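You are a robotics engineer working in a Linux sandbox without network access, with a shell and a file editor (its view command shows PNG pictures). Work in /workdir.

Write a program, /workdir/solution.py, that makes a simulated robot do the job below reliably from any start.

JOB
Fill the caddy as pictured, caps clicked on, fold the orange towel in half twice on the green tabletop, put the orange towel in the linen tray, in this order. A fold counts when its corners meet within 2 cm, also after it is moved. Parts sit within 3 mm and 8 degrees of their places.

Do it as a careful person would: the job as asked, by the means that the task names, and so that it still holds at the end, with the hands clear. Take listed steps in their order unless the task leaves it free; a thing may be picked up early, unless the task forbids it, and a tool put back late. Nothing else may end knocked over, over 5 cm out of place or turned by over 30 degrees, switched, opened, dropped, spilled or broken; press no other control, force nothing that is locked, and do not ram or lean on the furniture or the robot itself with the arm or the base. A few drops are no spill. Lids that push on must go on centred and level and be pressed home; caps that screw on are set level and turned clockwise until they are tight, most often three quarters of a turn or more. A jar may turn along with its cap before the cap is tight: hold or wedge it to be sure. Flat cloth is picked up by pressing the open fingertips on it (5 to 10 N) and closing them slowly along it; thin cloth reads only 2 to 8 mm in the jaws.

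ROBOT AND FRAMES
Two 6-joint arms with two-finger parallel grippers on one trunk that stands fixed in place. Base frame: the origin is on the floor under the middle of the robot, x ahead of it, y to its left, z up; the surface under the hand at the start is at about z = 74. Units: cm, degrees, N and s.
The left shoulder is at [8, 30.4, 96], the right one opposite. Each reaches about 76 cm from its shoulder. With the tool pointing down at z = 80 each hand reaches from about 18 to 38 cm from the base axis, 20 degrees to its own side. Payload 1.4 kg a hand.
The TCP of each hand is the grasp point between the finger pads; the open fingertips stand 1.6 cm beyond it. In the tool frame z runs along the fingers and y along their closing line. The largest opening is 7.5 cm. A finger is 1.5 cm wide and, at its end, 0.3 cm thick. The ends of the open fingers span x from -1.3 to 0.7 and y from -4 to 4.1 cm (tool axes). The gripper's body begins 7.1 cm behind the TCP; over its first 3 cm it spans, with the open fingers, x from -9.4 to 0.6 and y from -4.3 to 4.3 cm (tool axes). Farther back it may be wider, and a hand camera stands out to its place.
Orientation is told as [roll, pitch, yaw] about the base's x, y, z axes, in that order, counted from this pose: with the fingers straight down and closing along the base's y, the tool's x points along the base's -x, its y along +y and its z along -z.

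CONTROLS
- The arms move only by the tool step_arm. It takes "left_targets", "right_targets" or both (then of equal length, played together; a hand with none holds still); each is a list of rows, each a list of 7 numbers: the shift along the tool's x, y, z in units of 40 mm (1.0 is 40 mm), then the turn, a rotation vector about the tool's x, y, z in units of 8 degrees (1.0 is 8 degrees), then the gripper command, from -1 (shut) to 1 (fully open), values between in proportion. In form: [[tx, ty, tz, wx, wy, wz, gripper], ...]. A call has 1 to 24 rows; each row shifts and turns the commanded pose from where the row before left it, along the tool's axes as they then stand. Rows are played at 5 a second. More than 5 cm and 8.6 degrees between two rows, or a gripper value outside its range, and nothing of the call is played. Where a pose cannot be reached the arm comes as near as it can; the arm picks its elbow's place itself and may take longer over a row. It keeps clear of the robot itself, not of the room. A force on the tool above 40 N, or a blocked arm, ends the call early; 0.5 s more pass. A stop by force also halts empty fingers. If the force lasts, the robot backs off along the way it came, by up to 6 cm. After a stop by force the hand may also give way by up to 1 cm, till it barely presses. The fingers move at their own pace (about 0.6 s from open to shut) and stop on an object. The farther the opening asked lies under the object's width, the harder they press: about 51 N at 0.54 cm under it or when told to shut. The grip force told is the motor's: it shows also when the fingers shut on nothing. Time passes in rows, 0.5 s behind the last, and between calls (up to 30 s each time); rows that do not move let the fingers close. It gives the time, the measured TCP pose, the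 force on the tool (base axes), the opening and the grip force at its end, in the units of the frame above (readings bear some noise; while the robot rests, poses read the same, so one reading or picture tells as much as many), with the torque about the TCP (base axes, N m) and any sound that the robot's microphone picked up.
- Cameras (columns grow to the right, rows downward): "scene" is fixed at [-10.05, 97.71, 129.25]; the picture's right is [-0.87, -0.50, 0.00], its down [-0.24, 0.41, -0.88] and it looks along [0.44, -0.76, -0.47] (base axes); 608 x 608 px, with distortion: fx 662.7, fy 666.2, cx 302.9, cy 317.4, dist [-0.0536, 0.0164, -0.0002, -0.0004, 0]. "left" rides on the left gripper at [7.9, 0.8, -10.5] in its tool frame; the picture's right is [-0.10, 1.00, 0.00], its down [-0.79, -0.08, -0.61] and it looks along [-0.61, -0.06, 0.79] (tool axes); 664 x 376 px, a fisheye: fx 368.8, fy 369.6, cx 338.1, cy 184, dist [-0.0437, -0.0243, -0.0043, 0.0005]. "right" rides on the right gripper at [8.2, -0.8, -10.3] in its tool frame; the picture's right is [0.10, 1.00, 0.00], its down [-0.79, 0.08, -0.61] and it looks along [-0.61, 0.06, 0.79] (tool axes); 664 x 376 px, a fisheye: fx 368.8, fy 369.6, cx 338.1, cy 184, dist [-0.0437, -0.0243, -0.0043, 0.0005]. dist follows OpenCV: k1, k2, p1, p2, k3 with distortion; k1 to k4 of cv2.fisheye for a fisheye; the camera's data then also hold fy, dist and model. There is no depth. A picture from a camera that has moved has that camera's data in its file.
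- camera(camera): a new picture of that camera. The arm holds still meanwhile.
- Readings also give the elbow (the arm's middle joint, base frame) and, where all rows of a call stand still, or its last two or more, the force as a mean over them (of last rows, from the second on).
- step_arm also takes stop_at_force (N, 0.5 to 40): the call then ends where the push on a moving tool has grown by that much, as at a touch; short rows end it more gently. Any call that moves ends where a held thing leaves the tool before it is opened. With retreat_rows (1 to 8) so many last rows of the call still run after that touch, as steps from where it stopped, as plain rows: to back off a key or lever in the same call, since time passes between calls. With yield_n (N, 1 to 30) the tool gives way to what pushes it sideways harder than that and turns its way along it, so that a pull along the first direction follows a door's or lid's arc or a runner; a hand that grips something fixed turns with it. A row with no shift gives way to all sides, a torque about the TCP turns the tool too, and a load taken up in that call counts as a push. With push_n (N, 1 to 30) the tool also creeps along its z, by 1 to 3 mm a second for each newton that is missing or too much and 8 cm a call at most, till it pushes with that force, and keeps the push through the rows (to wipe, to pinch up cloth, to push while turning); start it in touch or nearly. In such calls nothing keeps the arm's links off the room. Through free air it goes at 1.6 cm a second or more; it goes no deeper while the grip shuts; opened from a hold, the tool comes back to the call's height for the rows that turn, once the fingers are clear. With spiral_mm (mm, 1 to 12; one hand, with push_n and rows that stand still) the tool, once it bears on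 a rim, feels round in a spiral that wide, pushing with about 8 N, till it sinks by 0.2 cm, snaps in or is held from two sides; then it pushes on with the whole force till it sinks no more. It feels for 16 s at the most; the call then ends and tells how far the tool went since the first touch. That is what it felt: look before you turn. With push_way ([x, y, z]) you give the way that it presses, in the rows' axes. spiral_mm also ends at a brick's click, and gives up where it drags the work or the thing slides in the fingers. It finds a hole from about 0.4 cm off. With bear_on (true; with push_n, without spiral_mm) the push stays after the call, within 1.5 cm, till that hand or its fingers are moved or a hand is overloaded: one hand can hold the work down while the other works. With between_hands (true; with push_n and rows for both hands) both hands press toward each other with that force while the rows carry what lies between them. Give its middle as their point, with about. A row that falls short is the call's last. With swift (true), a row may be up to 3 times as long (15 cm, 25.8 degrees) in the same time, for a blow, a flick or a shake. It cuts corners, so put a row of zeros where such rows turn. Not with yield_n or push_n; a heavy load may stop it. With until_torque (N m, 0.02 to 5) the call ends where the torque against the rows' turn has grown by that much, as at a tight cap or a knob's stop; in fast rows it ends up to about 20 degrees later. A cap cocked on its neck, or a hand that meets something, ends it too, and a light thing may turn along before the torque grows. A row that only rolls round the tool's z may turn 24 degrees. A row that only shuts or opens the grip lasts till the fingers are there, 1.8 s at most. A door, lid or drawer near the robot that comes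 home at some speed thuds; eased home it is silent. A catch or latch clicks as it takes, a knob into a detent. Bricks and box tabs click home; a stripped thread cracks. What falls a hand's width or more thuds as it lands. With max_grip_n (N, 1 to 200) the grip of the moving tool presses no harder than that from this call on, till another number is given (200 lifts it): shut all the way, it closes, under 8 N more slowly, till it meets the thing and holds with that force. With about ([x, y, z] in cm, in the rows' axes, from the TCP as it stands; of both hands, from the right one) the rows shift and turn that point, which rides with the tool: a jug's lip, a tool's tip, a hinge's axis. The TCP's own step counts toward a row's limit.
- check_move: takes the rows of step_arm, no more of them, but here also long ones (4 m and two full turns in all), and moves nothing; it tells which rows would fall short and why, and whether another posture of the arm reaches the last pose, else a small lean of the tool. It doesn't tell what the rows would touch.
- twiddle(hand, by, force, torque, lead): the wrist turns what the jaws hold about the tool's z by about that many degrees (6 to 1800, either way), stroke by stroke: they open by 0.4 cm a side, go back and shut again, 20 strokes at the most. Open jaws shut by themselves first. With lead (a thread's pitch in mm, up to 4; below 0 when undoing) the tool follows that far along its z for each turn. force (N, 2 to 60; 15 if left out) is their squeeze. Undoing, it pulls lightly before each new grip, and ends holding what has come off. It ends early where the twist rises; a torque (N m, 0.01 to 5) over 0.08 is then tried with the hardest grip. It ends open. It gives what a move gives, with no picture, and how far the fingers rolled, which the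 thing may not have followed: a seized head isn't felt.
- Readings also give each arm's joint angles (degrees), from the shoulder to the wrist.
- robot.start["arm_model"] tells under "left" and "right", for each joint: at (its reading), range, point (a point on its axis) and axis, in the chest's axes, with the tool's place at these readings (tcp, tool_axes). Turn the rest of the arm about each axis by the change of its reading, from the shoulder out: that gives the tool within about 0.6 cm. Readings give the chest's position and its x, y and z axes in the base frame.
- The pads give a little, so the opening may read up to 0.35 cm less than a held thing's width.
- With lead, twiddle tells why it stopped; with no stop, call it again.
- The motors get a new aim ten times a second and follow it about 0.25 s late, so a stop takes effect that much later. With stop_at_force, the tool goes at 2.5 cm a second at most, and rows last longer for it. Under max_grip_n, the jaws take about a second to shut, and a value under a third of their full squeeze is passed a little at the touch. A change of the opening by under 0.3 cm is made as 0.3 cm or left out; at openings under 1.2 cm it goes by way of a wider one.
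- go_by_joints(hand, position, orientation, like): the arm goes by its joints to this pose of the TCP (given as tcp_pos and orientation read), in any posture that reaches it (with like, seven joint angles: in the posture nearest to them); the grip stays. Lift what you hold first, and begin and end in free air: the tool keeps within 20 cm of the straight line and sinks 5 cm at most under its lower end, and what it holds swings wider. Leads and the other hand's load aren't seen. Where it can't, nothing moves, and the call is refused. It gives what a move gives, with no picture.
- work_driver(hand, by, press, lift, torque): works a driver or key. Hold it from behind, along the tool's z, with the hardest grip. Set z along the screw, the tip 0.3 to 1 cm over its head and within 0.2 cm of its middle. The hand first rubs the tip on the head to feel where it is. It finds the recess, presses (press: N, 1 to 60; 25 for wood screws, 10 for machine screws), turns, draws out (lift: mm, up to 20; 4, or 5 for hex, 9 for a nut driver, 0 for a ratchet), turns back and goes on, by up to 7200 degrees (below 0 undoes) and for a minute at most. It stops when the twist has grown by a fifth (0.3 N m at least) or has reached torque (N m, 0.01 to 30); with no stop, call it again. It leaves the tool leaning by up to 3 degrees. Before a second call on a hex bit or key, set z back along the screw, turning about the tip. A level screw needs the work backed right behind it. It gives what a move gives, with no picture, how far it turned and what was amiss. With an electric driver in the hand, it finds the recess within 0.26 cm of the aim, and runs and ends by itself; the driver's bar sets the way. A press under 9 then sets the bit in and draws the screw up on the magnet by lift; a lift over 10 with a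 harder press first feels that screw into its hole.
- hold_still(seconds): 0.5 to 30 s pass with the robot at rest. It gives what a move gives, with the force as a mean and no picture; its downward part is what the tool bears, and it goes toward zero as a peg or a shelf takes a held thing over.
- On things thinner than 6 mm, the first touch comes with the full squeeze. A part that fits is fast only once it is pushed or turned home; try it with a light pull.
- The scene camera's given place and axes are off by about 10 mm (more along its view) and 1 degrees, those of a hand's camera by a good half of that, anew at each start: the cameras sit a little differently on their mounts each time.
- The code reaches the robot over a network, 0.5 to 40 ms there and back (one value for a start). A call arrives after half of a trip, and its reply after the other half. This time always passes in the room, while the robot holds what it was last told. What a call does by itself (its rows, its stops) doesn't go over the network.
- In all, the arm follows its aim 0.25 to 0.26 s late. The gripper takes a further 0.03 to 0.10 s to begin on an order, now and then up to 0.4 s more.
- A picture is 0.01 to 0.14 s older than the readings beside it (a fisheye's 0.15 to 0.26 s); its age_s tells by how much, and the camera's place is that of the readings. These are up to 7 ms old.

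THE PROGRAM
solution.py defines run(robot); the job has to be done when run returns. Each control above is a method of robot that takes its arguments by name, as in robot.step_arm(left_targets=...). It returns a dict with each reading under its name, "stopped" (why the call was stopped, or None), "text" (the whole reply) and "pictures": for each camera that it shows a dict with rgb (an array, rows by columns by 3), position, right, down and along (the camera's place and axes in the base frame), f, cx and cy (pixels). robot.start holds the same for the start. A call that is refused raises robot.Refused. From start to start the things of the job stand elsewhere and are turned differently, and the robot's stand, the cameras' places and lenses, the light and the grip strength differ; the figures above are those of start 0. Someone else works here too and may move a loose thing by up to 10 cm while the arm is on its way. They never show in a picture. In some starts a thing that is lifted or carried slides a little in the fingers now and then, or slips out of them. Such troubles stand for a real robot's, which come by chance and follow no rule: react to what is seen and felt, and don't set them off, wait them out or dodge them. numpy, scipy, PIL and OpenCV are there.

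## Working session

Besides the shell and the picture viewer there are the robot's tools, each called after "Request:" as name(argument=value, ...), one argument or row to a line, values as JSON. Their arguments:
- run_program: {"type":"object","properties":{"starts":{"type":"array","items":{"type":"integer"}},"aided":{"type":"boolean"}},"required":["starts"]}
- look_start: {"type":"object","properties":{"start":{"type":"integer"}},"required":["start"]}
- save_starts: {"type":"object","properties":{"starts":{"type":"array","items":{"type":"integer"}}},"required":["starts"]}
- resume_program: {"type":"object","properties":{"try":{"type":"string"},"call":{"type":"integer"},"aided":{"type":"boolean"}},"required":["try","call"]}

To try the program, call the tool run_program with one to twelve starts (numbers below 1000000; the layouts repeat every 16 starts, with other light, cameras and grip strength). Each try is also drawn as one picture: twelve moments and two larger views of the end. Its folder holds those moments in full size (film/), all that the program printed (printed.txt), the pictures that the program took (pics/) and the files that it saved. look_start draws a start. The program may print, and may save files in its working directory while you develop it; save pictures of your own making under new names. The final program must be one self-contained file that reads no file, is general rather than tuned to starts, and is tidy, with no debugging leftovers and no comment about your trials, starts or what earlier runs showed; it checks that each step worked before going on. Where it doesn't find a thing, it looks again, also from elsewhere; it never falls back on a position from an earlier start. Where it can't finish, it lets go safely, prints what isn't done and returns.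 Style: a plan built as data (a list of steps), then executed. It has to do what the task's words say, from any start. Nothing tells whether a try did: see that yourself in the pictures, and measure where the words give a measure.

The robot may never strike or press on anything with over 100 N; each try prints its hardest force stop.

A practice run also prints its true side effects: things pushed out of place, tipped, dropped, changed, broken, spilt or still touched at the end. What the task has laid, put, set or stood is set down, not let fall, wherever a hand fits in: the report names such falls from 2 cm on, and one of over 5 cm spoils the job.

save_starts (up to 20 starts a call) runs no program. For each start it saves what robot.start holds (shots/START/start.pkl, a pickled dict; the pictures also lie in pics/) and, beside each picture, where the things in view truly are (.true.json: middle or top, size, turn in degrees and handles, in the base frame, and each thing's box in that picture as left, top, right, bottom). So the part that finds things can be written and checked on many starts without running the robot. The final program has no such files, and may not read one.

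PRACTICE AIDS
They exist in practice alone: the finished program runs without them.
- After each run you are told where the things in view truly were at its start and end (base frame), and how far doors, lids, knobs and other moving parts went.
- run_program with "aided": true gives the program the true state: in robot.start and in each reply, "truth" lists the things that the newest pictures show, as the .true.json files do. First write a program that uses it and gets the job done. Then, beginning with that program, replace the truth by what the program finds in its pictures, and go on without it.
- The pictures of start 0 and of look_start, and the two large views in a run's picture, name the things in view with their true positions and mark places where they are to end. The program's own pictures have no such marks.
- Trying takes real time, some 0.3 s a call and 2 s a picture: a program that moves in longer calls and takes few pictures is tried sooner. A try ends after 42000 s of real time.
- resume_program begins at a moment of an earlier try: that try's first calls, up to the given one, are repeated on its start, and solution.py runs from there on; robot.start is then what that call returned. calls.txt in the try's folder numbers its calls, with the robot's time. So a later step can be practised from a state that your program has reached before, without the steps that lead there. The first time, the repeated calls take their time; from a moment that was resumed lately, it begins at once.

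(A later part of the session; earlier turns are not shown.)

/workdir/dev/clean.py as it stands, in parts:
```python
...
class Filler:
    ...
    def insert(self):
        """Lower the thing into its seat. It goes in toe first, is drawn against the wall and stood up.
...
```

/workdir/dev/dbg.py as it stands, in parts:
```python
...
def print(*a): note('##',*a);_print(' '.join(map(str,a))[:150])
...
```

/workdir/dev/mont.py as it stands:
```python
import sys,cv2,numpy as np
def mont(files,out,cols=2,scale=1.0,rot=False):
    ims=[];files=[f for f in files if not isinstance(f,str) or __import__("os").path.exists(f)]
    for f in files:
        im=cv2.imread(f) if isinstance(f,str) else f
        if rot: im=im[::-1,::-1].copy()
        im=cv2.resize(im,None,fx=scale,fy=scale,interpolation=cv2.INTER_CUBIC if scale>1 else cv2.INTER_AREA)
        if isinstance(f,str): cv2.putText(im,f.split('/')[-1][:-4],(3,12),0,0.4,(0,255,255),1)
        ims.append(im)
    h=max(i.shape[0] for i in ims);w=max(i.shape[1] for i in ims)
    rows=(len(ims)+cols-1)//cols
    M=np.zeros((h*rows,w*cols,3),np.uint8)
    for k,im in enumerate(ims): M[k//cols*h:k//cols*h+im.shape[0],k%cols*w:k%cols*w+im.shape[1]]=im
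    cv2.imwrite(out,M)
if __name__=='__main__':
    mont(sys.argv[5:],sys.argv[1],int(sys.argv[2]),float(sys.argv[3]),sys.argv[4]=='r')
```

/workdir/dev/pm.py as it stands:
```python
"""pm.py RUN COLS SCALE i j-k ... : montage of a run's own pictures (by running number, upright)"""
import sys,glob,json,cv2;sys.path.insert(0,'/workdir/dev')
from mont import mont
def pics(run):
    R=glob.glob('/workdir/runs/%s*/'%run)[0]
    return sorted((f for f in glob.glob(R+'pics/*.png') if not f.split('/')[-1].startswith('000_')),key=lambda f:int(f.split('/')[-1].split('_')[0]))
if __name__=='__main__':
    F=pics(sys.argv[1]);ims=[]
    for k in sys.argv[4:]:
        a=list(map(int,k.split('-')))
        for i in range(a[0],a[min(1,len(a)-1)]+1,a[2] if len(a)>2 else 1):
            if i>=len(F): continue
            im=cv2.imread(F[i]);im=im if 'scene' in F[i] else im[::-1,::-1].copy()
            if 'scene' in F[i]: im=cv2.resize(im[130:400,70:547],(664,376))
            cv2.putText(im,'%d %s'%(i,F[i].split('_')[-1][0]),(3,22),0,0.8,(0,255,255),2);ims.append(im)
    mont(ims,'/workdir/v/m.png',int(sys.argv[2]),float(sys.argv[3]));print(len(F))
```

View /workdir/v/m.png

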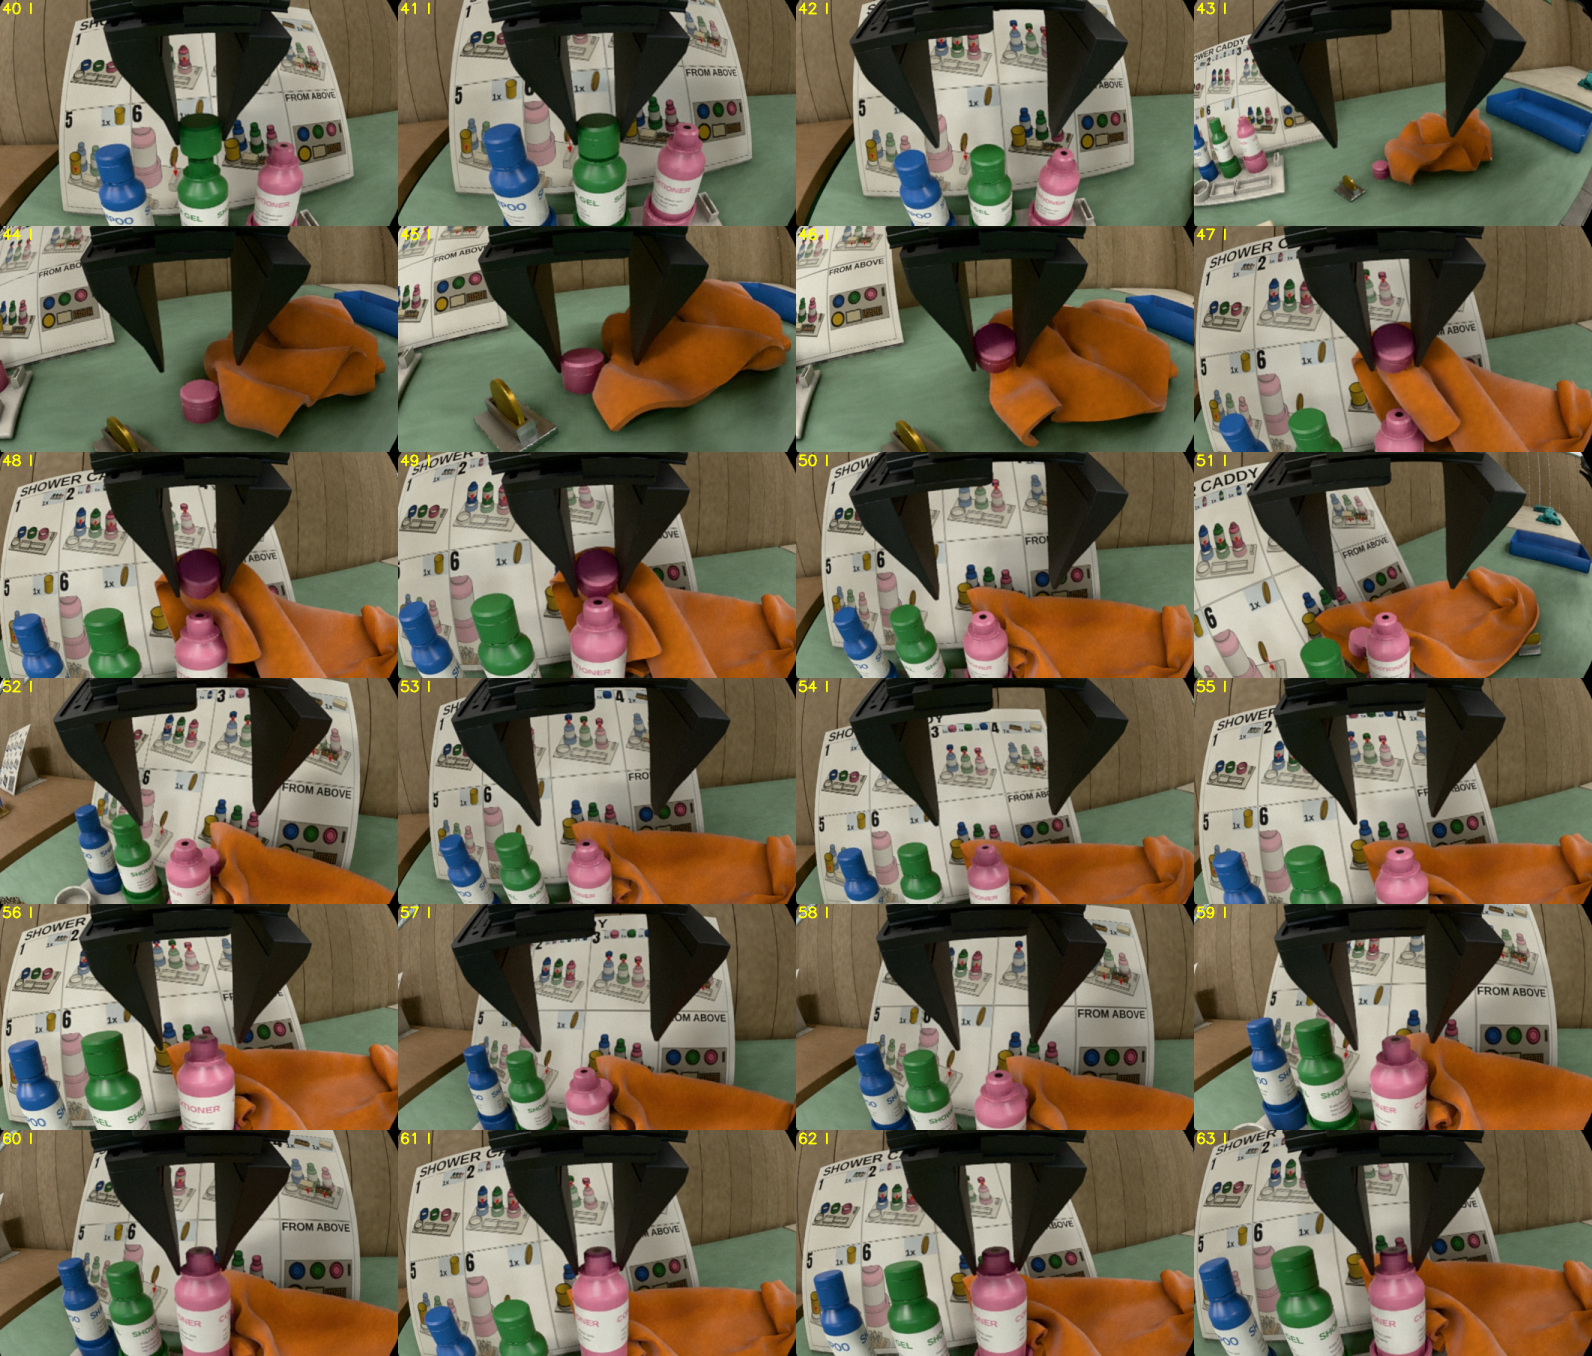

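```bash
cd /workdir && python3 -c "
import sys;sys.path.insert(0,'dev')
from pm import pics
for r in ('92','69','71','77'): print(r,len(pics('090_start'+r)))"; n=$(python3 -c "
import sys;sys.path.insert(0,'dev')
from pm import pics;print(len(pics('090_start92')))"); python3 dev/pm.py 090_start92 4 0.6 $((n-36))-$((n-9))
```

```text
92 250
69 174
71 489
77 144
250
```

View /workdir/v/m.png

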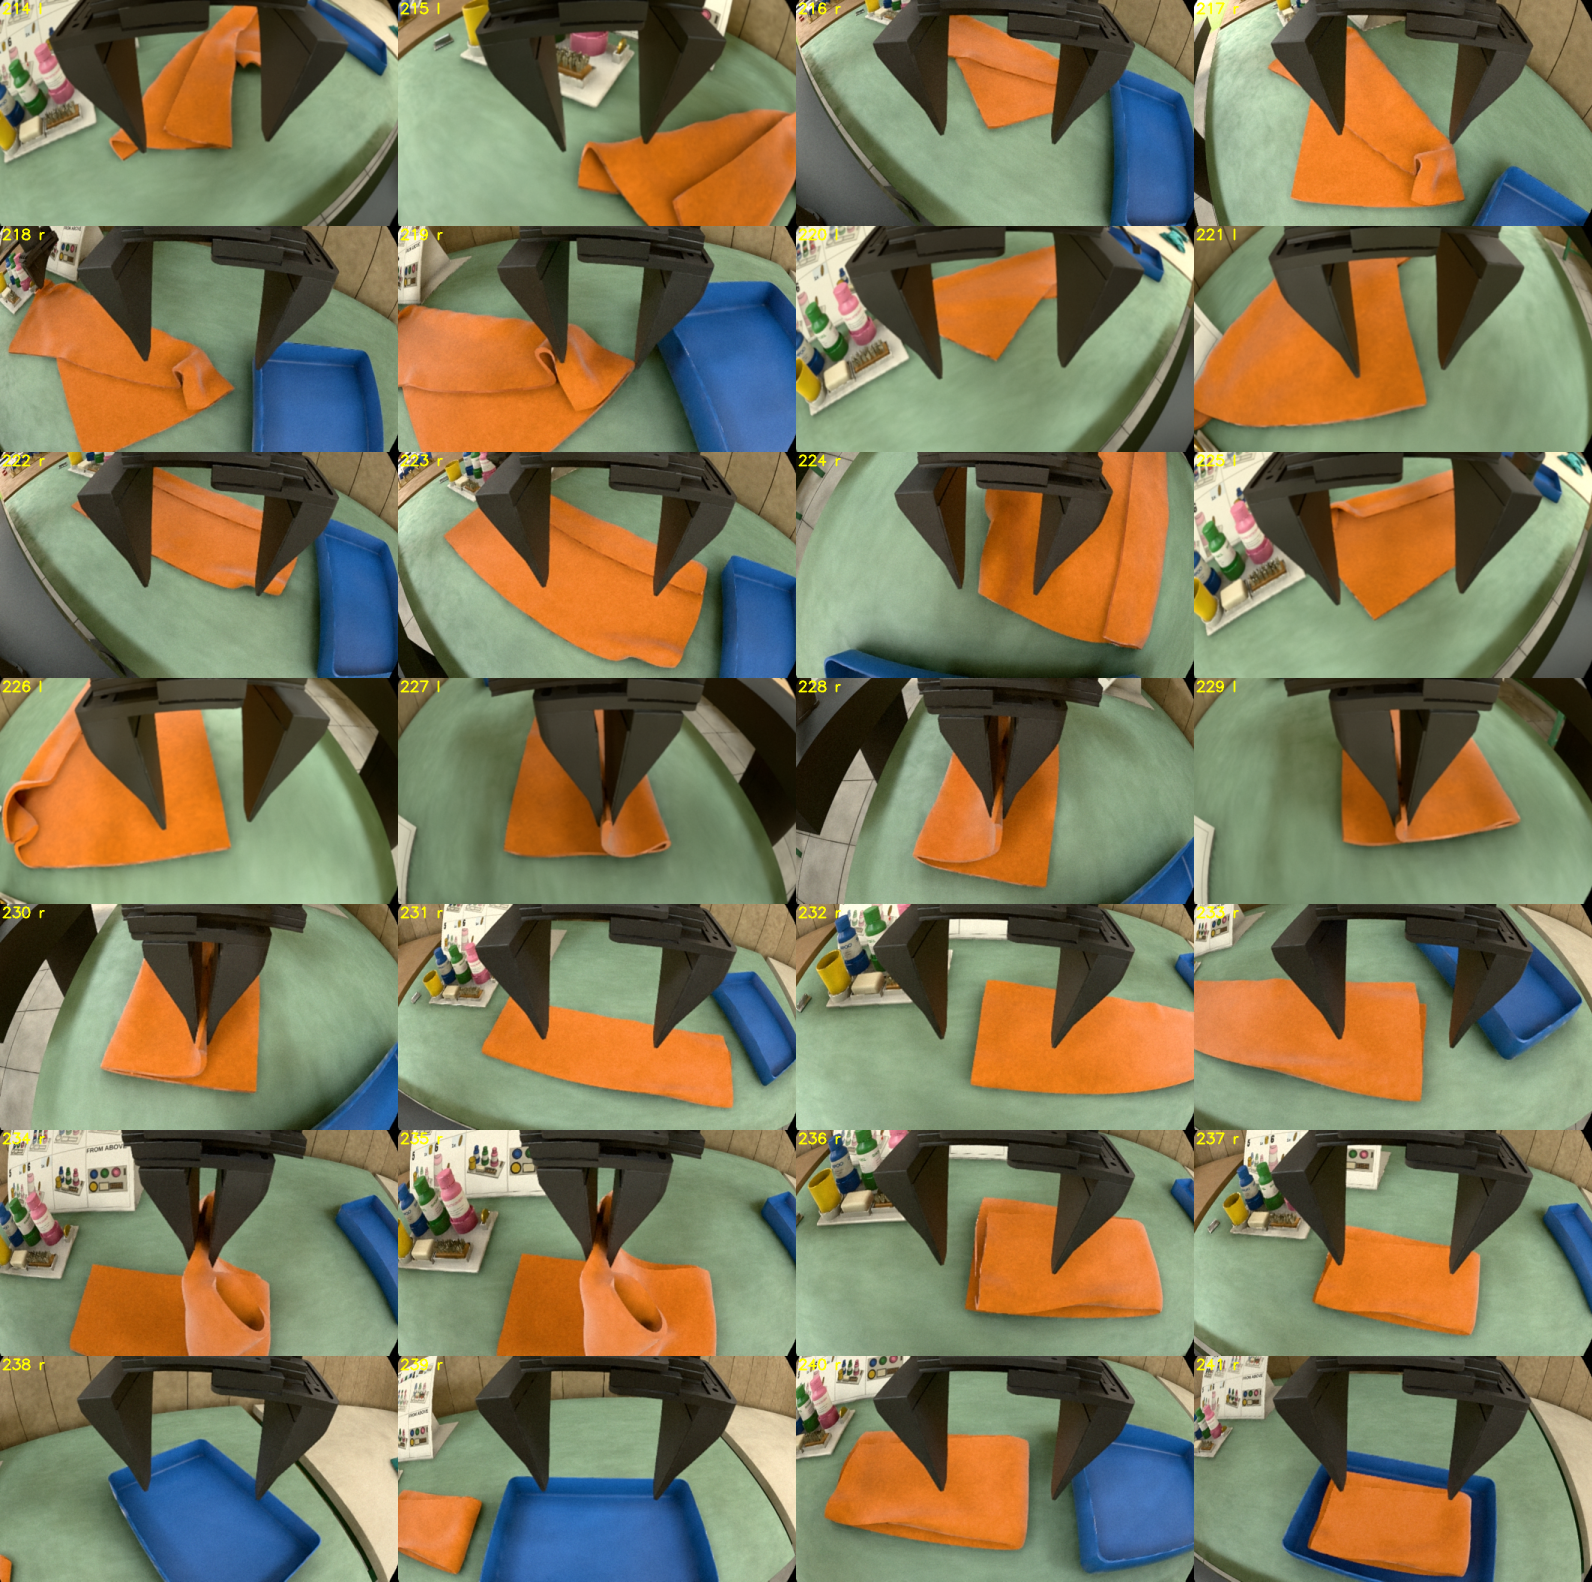

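```bash
cd /workdir && python3 dev/pm.py 090_start92 2 1.3 232 233 236 237 240 241
```

```text
250
```

View /workdir/v/m.png

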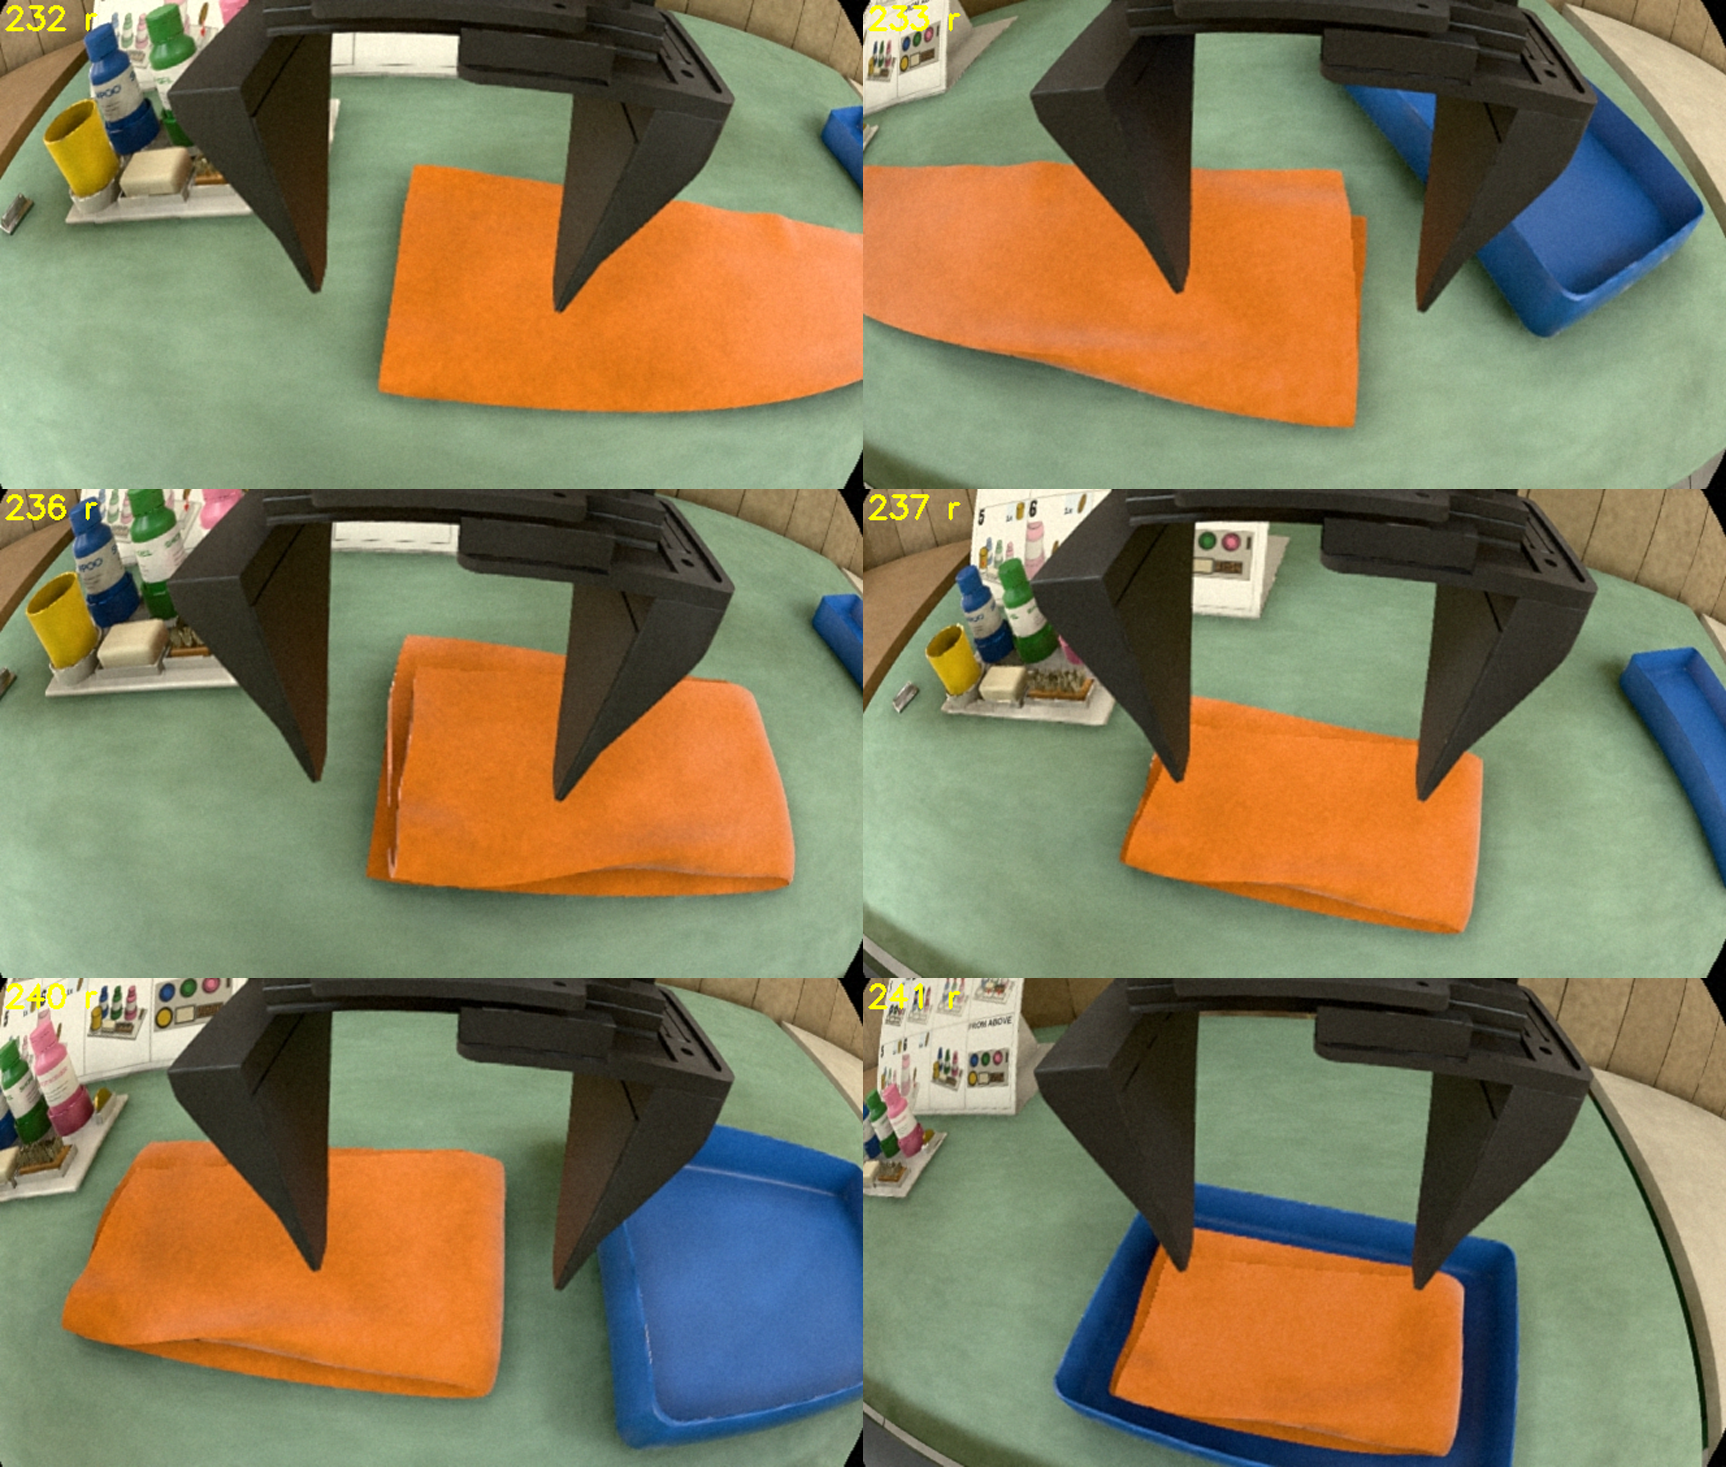

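```bash
cd /workdir && cat src/70_cloth.py; cat dev/f3.py; python3 dev/f3.py 086 087 088 089 2>&1 | tail -60
```

```text
# ---------------------------------------------------------------- the towel in pictures

CLOTH = 0.5
PACE = 0.15

# A corner of the towel's outline: its point, the ways of its two edges (the cloth lies anticlockwise from
# the first), how far it is from being a sharp meeting of straight edges, and how far from it other cloth lies on top.
Corner = namedtuple("Corner", "point edges flaw clear")


def inward(corner):
    return unit(corner.edges[0] + corner.edges[1])


def line_through(points):
    """The middle, direction and scatter of points that lie along a line."""
    middle = points.mean(axis=0)
    _, spread, axes = np.linalg.svd(points - middle, full_matrices=False)
    return middle, axes[0] * np.sign(axes[0] @ (points[-1] - points[0])), spread[1] / math.sqrt(len(points))


def meeting(a, along_a, b, along_b):
    return a + along_a * cross(b - a, along_b)[2] / (cross(along_a, along_b)[2] or 1e-9)


class Silhouette:
    """The towel's outline in a picture, laid on the table: evenly spaced points, anticlockwise from above."""

    def __init__(self, view, thick=CLOTH):
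        self.view = view
        core = cv2.morphologyEx((view.labels == ORANGE).astype(np.uint8), cv2.MORPH_OPEN, np.ones((5, 5), np.uint8))
        rim = (cv2.dilate(core, np.ones((11, 11), np.uint8)) > 0) & (view.ruddy > 0.27) & (view.labels != UNSEEN)
        self.mask, self.loops = np.zeros(core.shape, np.uint8), []
        for contour in cv2.findContours(rim.astype(np.uint8), cv2.RETR_EXTERNAL, cv2.CHAIN_APPROX_NONE)[0]:
            if cv2.contourArea(contour) > 250:
                self.trace(contour, thick)

    def trace(self, contour, thick):
        view, pixels = self.view, contour[:, 0].astype(float)
        smooth = ndimage.gaussian_filter1d(pixels, 2.0, axis=0, mode="wrap")
        normals = unit(np.roll(smooth, -1, axis=0) - np.roll(smooth, 1, axis=0))[:, ::-1] * (-1, 1)
        pixels = ndimage.gaussian_filter1d(pixels, 0.8, axis=0, mode="wrap") + 0.3 * normals
        foot = view.on_level(pixels, TABLE_Z)
        if np.median(foot[:, 0]) > 85 or np.median(np.abs(foot[:, 1])) > 75:
            return
        cv2.fillPoly(self.mask, [contour], 1)
        beyond = np.array([view.labels_at(pixels + reach * normals) for reach in (3, 6, 9)])
        free = (beyond != UNSEEN).all(axis=0) & view.showing(1 << TABLE | 1 << DARK, beyond).any(axis=0)
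        ground = view.on_level(smooth, TABLE_Z)
        out = cross(np.roll(ground, -1, axis=0) - np.roll(ground, 1, axis=0), UP[None])
        turned_away = np.einsum("ij,ij->i", out, foot - view.eye) > 0
        points = view.on_level(pixels, TABLE_Z + thick * ndimage.uniform_filter1d(turned_away * 1.0, 3, mode="wrap"))
        points[:, 2] = TABLE_Z
        run = np.r_[0, np.cumsum(np.minimum(np.linalg.norm(np.diff(points, axis=0), axis=1), 3.0))]
        even = np.arange(0, run[-1], PACE)
        self.loops.append((np.column_stack([np.interp(even, run, axis) for axis in points.T]), np.interp(even, run, free) > 0.99))

    def border(self):
        """The points at which the towel meets the bare table."""
        return np.vstack([np.zeros((0, 3))] + [points[free] for points, free in self.loops])

    def covers(self, points):
        """For points on the table: 1 where the towel shows, 0 where something else does, nan where nothing does."""
        pixels = self.view.project(points)
        shown = self.view.sample(self.mask, pixels.reshape(1, -1, 2)).reshape(pixels.shape[:-1])
        return np.where(self.view.labels_at(pixels) == UNSEEN, np.nan, shown)

    def seams(self):
        """The points at which an edge of the cloth lies on other cloth. It shows as a thin dark line."""
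        light = np.log(cv2.GaussianBlur(self.view.rgb[..., :2].sum(axis=2), (0, 0), 1.0) + 8)
        dark = cv2.morphologyEx(light, cv2.MORPH_BLACKHAT, cv2.getStructuringElement(cv2.MORPH_ELLIPSE, (11, 11))) > 0.07
        inner = cv2.erode(self.mask * (self.view.labels == ORANGE), np.ones((9, 9), np.uint8))
        lines, _ = ndimage.label(dark * inner)
        rows, columns = np.nonzero((lines > 0) & (np.bincount(lines.ravel())[lines] > 40))
        points, border = self.view.on_level(np.c_[columns, rows][::4], TABLE_Z + CLOTH), self.border()
        return points[cdist(points, border).min(axis=1, initial=99) > 1.2]

    def corners(self, reach=3.0):
        """Where two straight edges meet at about a right angle, the plainest first."""
        found, far, seams = [], round(reach / PACE), self.seams()
        for points, free in self.loops:
            if len(points) < 4 * far:
                continue
            ahead, behind = (unit(np.roll(points, -k, axis=0) - points) for k in (far // 2, -far // 2))
            bend = np.degrees(np.arctan2(cross(ahead, behind)[:, 2], np.einsum("ij,ij->i", ahead, behind))) % 360
            for i in np.flatnonzero((bend == ndimage.minimum_filter1d(bend, far, mode="wrap")) & (bend < 135)):
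                sides = [np.arange(i + 3 * way, i + far * way, way) % len(points) for way in (1, -1)]
                sides = [side[:np.argmin(np.r_[free[side], False])] for side in sides]
                if min(map(len, sides)) > 0.45 * far and free[i]:
                    (a, first, rough_a), (b, second, rough_b) = (line_through(points[side]) for side in sides)
                    point, angle = meeting(a, first, b, second), (bearing(second) - bearing(first)) % 360
                    blunt = np.linalg.norm(points[np.arange(i - 4, i + 5) % len(points)] - point, axis=1).min()
                    flaw = blunt + 4 * (rough_a + rough_b) + abs(angle - 90) / 60
                    found.append(Corner(point, np.array([first, second]), flaw, cdist([point], seams).min(initial=99)))
        return sorted(found, key=lambda corner: corner.flaw)


class Footprint:
    """The part of the table that the towel covers, as far as several pictures agree on it."""

    GRID = lattice((10, 85), (-70, 35), (TABLE_Z + 0.3,) * 2, 0.5).reshape(211, 151, 3)

    def __init__(self, silhouettes):
        votes = np.array([silhouette.covers(self.GRID) for silhouette in silhouettes])
        parts, count = ndimage.label(ndimage.binary_opening((votes == 1).any(axis=0) & ~(votes == 0).any(axis=0)))
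        self.mask = parts == 1 + np.argmax(np.bincount(parts.ravel(), minlength=2)[1:])
        self.points = self.GRID[self.mask] * (1, 1, 0) + TABLE_Z * UP
        self.area = 0.25 * len(self.points)
        if self.area < 60:
            raise Trouble("the towel does not show")
        self.middle = self.points.mean(axis=0)

    def ends(self):
        """The two points that lie farthest apart."""
        hull = self.points[ConvexHull(self.points[:, :2]).vertices]
        return hull[list(np.unravel_index(cdist(hull, hull).argmax(), (len(hull),) * 2))]

    def rectangle(self):
        """The smallest rectangle around it: its middle, the way and the lengths of its sides, and how well it is filled."""
        corners = np.pad(cv2.boxPoints(cv2.minAreaRect(self.points[:, :2].astype(np.float32))), ((0, 0), (0, 1))).astype(float)
        long, short = sorted((corners[1] - corners[0], corners[2] - corners[1]), key=norm, reverse=True)
        size = norm(long) + 0.3, norm(short) + 0.3
        return level(corners.mean(axis=0)), unit(long), size, self.area / (size[0] * size[1])

    def ends_towards(self, way):
        """Points of the outline, a few centimetres apart, from the one that lies farthest some way."""
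        rim, ends = self.GRID[self.mask & ~ndimage.binary_erosion(self.mask)], []
        for point in rim[np.argsort(-rim @ way)]:
            if (point - self.middle) @ way > 0 and all(norm(point - end) > 2.5 for end in ends):
                ends.append(level(point))
        return ends

    def outward(self, point):
        """The way out of the towel at a point of its outline."""
        return unit(level(point) - self.points[np.linalg.norm(self.points - level(point), axis=1) < 7].mean(axis=0))
"""corner offsets (along/lateral/up from the bottom corner) per stage; order: 2nd, 3rd, top"""
import glob,re,sys,numpy as np
from scipy.spatial.distance import pdist
exec(open('dev/f1.py').read().split('for f in')[0])
ORD={'start50':(0,3,2,1),'start64':(3,0,1,2),'start70':(3,0,1,2),'start65':(0,3,2,1),'start67':(3,0,1,2)}
for f in sorted(sum((glob.glob('runs/%s*/log.txt'%a) for a in sys.argv[1:]),[])):
    L=open(f).read().splitlines();order=ORD.get(f.split('/')[1][4:]);al=np.array([0,1.,0]);print(f)
    for l in L:
        m=re.search(r'rectangle \[.*?\] \[(.*?)\]',l)
        if m: al=np.array(m.group(1).split(),float);al*=np.sign(al[1])
        m=re.search(r'\] tray \[.*?\] (-?[\d.]+)',l)
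        if m: ta=np.radians(float(m.group(1)))
        p=parse(l)
        if not p: continue
        C,HL,HR=p
        if re.search(r'\] there ',l):
            (t0,b0),(t1,b1)=[sorted(np.argsort(np.linalg.norm(C-H[:3],axis=1))[:2],key=lambda k:-C[k,2]) for H in (HL,HR)];order=(b0,t0,t1,b1)
        if pdist(C[:,:2]).max()<6 and order:
            a=-np.array([np.cos(ta),np.sin(ta),0]) if 'tray' in l else al;o=np.cross(a,[0,0,1]);D=C[list(order[1:])]-C[order[0]]
            g=lambda v:' '.join('%4.1f'%x for x in v)
            print('  %-14s along %s  lat %s  up %s  xy %.1f 3d %.1f'%(re.search(r'\] (?:s\d+ )?([a-z ]*)',l).group(1),g(D@a),g(D@o),g(D[:,2]),pdist(C[:,:2]).max(),pdist(C).max()))
runs/086_start65/log.txt
  across         along  0.6  0.5 -1.1  lat  0.1 -0.7 -0.9  up  0.8  1.3  2.6  xy 2.0 3d 3.0
  patted         along  0.6  0.5 -1.1  lat  0.2 -0.7 -0.6  up  0.8  1.3  2.0  xy 1.8 3d 2.4
  spine          along  0.5  0.5 -1.1  lat  0.1 -0.8 -0.9  up  0.8  1.3  2.0  xy 1.8 3d 2.4
  in tray        along -0.4 -0.2 -1.8  lat -0.4 -1.4 -1.2  up  0.8  1.2  2.2  xy 2.2 3d 3.1
runs/086_start67/log.txt
  across         along  0.2  0.7 -1.3  lat -1.1 -1.4  0.4  up  0.7  1.5  1.7  xy 2.7 3d 2.7
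  patted         along  0.2  0.7 -0.9  lat -1.1 -1.2  0.3  up  0.6  1.3  1.5  xy 2.2 3d 2.2
  spine          along  0.3  0.7 -1.0  lat -1.2 -1.2  0.4  up  0.6  1.3  1.5  xy 2.3 3d 2.3
  in tray        along  0.1  0.4 -1.1  lat -0.8 -0.8  0.3  up  0.6  1.4  1.9  xy 1.9 3d 2.2
runs/087_start68/log.txt
  across         along  1.2  1.5 -0.1  lat -0.2 -0.3 -0.4  up  0.5  1.0  1.9  xy 1.6 3d 1.9
  patted         along  1.2  1.5 -0.2  lat -0.4 -0.2 -0.3  up  0.5  1.0  1.8  xy 1.7 3d 1.9
  spine          along  1.2  1.4 -0.3  lat -0.3 -0.1 -0.3  up  0.5  1.0  1.8  xy 1.7 3d 2.0
  in tray        along -0.1  0.1 -1.5  lat -0.0  0.2  0.3  up  0.6  1.1  1.8  xy 1.6 3d 2.4
runs/087_start74/log.txt
runs/088_start72/log.txt
  across         along  1.1  1.3  0.0  lat -0.1  0.1  0.0  up  0.5  1.1  3.0  xy 1.3 3d 3.0
  patted         along  1.1  1.3  0.2  lat -0.1  0.1 -0.1  up  0.5  1.1  2.0  xy 1.3 3d 2.0
  across         along  0.8  0.9 -0.4  lat -0.5 -1.7  0.2  up  1.3  1.3  1.9  xy 2.3 3d 2.4
  patted         along  0.8  0.9 -0.5  lat -0.5 -1.8  0.7  up  1.1  1.2  1.7  xy 2.8 3d 2.9
  spine          along  0.8  1.0 -0.7  lat -0.5 -1.8  0.6  up  1.1  1.2  1.8  xy 2.9 3d 3.0
  in tray        along -0.0  0.1 -1.7  lat -0.4 -1.7  1.1  up  1.2  1.3  1.6  xy 3.3 3d 3.3
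runs/088_start75/log.txt
  across         along  1.0  1.1 -0.5  lat -0.4 -0.7 -0.7  up  0.6  1.6  1.7  xy 1.6 3d 2.1
  patted         along  1.0  1.0 -0.7  lat -0.4 -0.5 -0.5  up  0.6  1.5  1.7  xy 1.7 3d 2.0
  spine          along  1.0  1.0 -0.7  lat -0.3 -0.4 -0.4  up  0.6  1.5  1.7  xy 1.7 3d 2.0
  in tray        along  0.1  0.3 -1.1  lat  0.0  0.1  0.2  up  0.6  1.4  1.7  xy 1.4 3d 2.0
runs/089_start73/log.txt
  across         along  0.8  1.7 -0.2  lat -0.2 -0.3 -0.4  up  0.6  1.2  1.8  xy 1.9 3d 2.1
  patted         along  0.8  1.7 -0.1  lat -0.2 -0.3 -0.4  up  0.6  1.1  1.7  xy 1.8 3d 2.0
  spine          along  0.8  1.6 -0.2  lat -0.2 -0.2 -0.3  up  0.6  1.2  1.8  xy 1.8 3d 2.0
  in tray        along  0.5  0.8 -0.9  lat -0.4 -0.2  0.1  up  0.6  1.3  1.7  xy 1.7 3d 1.9
runs/089_start76/log.txt
  across         along  0.5  0.3 -0.6  lat  0.1  0.5  0.4  up  0.6  1.3  2.1  xy 1.1 3d 2.2
  patted         along  0.5  0.3 -0.6  lat  0.1  0.6  0.5  up  0.6  1.3  2.0  xy 1.2 3d 2.1
  spine          along  0.5  0.4 -0.5  lat  0.2  0.6  0.7  up  0.6  1.3  1.9  xy 1.2 3d 2.1
  in tray        along  0.3  0.1 -1.0  lat -0.2  0.5  0.8  up  0.5  1.5  1.9  xy 1.6 3d 2.3
runs/089_start78/log.txt
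  across         along  0.4  1.4 -0.4  lat  0.3 -0.7 -0.3  up  0.6  1.7  1.6  xy 1.8 3d 2.3
  patted         along  0.4  1.4 -0.3  lat  0.3 -0.6 -0.1  up  0.6  1.7  1.7  xy 1.8 3d 2.3
  spine          along  0.4  1.3 -0.5  lat  0.3 -0.5 -0.1  up  0.5  1.7  1.6  xy 1.8 3d 2.2
  in tray        along -0.0  0.3 -1.1  lat  0.2 -0.1  0.3  up  0.6  1.7  1.6  xy 1.5 3d 2.0
runs/089_start79/log.txt
  across         along  1.3  0.8  0.1  lat -0.1  0.4 -1.0  up  0.8  1.2  2.1  xy 1.6 3d 2.3
  patted         along  1.2  0.7  0.1  lat -0.1  0.4 -0.9  up  0.8  1.2  2.0  xy 1.4 3d 2.2
  spine          along  1.2  0.8  0.1  lat -0.1  0.3 -0.9  up  0.8  1.2  2.0  xy 1.4 3d 2.2
  in tray        along  0.6  0.6 -0.2  lat -0.2 -0.0 -0.8  up  0.8  1.4  2.0  xy 1.1 3d 2.2
```

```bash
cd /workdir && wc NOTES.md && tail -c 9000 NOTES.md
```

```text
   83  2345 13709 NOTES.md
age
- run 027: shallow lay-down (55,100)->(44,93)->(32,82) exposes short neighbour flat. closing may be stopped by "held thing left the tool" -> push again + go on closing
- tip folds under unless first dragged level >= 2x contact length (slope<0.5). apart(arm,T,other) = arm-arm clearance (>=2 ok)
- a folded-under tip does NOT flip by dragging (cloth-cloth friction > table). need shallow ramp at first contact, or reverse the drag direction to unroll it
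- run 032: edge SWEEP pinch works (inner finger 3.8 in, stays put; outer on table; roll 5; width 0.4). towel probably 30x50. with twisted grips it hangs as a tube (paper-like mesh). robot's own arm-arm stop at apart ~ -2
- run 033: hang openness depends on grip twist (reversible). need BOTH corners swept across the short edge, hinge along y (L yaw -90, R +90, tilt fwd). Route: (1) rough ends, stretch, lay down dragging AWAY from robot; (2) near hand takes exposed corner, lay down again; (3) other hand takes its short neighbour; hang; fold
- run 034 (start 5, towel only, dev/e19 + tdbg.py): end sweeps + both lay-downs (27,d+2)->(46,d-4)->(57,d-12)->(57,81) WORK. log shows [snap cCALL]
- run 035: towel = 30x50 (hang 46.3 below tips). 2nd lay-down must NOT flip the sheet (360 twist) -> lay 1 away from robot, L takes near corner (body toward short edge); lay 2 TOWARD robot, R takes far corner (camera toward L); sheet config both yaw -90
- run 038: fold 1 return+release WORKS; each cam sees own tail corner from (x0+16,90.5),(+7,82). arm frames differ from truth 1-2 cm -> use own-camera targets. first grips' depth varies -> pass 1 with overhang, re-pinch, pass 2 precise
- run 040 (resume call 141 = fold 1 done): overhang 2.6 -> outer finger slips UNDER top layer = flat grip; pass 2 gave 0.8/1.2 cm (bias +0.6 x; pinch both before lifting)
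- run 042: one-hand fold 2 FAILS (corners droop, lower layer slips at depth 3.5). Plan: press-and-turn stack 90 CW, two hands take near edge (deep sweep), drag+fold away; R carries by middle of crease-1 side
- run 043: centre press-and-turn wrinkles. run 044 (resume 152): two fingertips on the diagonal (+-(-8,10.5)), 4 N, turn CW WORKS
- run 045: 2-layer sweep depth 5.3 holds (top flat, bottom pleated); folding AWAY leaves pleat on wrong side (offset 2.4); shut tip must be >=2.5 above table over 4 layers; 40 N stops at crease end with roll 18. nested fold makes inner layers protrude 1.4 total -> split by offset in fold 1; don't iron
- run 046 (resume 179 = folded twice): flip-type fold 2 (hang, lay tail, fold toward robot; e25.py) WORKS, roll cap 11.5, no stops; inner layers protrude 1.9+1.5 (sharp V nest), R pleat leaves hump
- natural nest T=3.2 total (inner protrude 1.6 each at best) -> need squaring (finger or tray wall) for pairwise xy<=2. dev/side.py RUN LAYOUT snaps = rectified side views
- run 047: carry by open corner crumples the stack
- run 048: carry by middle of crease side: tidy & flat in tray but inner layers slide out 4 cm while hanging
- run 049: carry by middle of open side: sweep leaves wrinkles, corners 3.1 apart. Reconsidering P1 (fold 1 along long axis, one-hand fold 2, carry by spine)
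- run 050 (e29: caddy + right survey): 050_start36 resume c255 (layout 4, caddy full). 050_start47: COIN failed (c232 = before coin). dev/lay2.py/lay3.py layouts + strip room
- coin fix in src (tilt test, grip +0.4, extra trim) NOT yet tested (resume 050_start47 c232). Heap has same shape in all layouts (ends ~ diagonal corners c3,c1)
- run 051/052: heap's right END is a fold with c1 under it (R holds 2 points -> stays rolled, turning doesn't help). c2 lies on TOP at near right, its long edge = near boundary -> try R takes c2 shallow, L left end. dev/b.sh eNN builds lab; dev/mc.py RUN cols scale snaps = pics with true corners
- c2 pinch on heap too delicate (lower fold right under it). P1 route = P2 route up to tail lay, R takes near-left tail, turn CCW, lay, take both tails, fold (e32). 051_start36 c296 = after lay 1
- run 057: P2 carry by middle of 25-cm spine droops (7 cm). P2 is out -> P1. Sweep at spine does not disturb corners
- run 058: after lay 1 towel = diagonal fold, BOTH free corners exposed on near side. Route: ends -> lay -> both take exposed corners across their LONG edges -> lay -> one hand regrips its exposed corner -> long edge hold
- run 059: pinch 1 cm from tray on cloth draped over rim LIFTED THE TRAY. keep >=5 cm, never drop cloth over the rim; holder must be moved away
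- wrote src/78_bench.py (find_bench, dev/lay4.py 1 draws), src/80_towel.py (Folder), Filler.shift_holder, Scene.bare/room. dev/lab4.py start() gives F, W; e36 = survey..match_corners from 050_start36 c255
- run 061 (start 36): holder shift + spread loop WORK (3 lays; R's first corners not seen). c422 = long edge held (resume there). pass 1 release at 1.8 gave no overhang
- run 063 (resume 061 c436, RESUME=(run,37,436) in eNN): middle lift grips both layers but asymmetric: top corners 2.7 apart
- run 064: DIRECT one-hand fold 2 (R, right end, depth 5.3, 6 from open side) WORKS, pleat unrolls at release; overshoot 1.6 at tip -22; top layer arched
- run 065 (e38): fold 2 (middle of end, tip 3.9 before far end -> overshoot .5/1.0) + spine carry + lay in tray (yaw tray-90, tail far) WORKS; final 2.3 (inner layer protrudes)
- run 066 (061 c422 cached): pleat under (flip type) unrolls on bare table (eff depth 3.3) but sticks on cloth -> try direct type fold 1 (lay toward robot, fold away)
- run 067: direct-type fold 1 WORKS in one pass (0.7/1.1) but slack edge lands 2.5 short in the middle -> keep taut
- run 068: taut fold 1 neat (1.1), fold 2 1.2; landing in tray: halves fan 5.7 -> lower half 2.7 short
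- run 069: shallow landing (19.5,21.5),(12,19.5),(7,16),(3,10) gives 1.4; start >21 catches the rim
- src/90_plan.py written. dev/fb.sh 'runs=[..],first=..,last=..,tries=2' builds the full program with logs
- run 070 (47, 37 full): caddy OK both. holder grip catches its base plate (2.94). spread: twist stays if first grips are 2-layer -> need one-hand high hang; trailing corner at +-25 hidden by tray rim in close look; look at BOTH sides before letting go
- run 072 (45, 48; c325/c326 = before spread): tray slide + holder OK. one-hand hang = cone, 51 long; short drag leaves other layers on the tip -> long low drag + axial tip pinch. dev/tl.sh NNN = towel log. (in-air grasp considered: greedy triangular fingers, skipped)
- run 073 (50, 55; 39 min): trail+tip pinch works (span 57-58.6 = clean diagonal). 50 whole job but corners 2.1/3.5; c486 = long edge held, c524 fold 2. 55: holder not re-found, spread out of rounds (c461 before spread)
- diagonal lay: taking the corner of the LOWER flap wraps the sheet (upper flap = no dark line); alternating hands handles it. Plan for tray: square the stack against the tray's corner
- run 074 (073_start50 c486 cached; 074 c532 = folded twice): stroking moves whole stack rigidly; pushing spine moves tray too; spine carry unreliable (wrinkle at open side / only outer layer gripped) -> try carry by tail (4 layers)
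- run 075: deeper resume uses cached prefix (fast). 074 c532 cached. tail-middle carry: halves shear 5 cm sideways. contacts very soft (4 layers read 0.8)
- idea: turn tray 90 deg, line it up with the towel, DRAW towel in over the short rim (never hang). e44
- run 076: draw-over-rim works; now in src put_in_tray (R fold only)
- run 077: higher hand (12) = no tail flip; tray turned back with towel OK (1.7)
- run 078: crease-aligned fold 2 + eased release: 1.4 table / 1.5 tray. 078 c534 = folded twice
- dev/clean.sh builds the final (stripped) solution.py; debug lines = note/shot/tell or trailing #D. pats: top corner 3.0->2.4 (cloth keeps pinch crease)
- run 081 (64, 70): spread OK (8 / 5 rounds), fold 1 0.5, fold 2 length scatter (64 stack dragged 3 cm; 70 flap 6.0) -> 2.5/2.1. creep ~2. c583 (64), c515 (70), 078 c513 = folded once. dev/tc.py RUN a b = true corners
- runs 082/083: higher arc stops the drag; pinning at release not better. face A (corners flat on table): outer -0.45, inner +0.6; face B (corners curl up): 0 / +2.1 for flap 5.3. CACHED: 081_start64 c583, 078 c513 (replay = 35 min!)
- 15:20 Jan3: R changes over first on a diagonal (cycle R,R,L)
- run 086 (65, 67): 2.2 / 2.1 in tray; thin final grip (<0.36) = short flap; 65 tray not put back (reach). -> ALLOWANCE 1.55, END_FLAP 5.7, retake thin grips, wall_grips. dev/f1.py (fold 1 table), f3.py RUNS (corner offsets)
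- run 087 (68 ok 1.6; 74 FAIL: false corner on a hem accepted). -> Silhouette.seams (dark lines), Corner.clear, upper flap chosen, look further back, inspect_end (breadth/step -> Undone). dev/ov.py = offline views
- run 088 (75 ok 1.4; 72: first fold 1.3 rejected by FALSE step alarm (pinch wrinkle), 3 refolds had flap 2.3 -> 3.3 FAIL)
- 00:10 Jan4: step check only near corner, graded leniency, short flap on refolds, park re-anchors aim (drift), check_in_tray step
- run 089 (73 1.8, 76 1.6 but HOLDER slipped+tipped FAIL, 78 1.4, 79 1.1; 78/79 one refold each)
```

```bash
cd /workdir && python3 dev/pm.py 090_start69 4 0.65 146-165
```

```text
174
```

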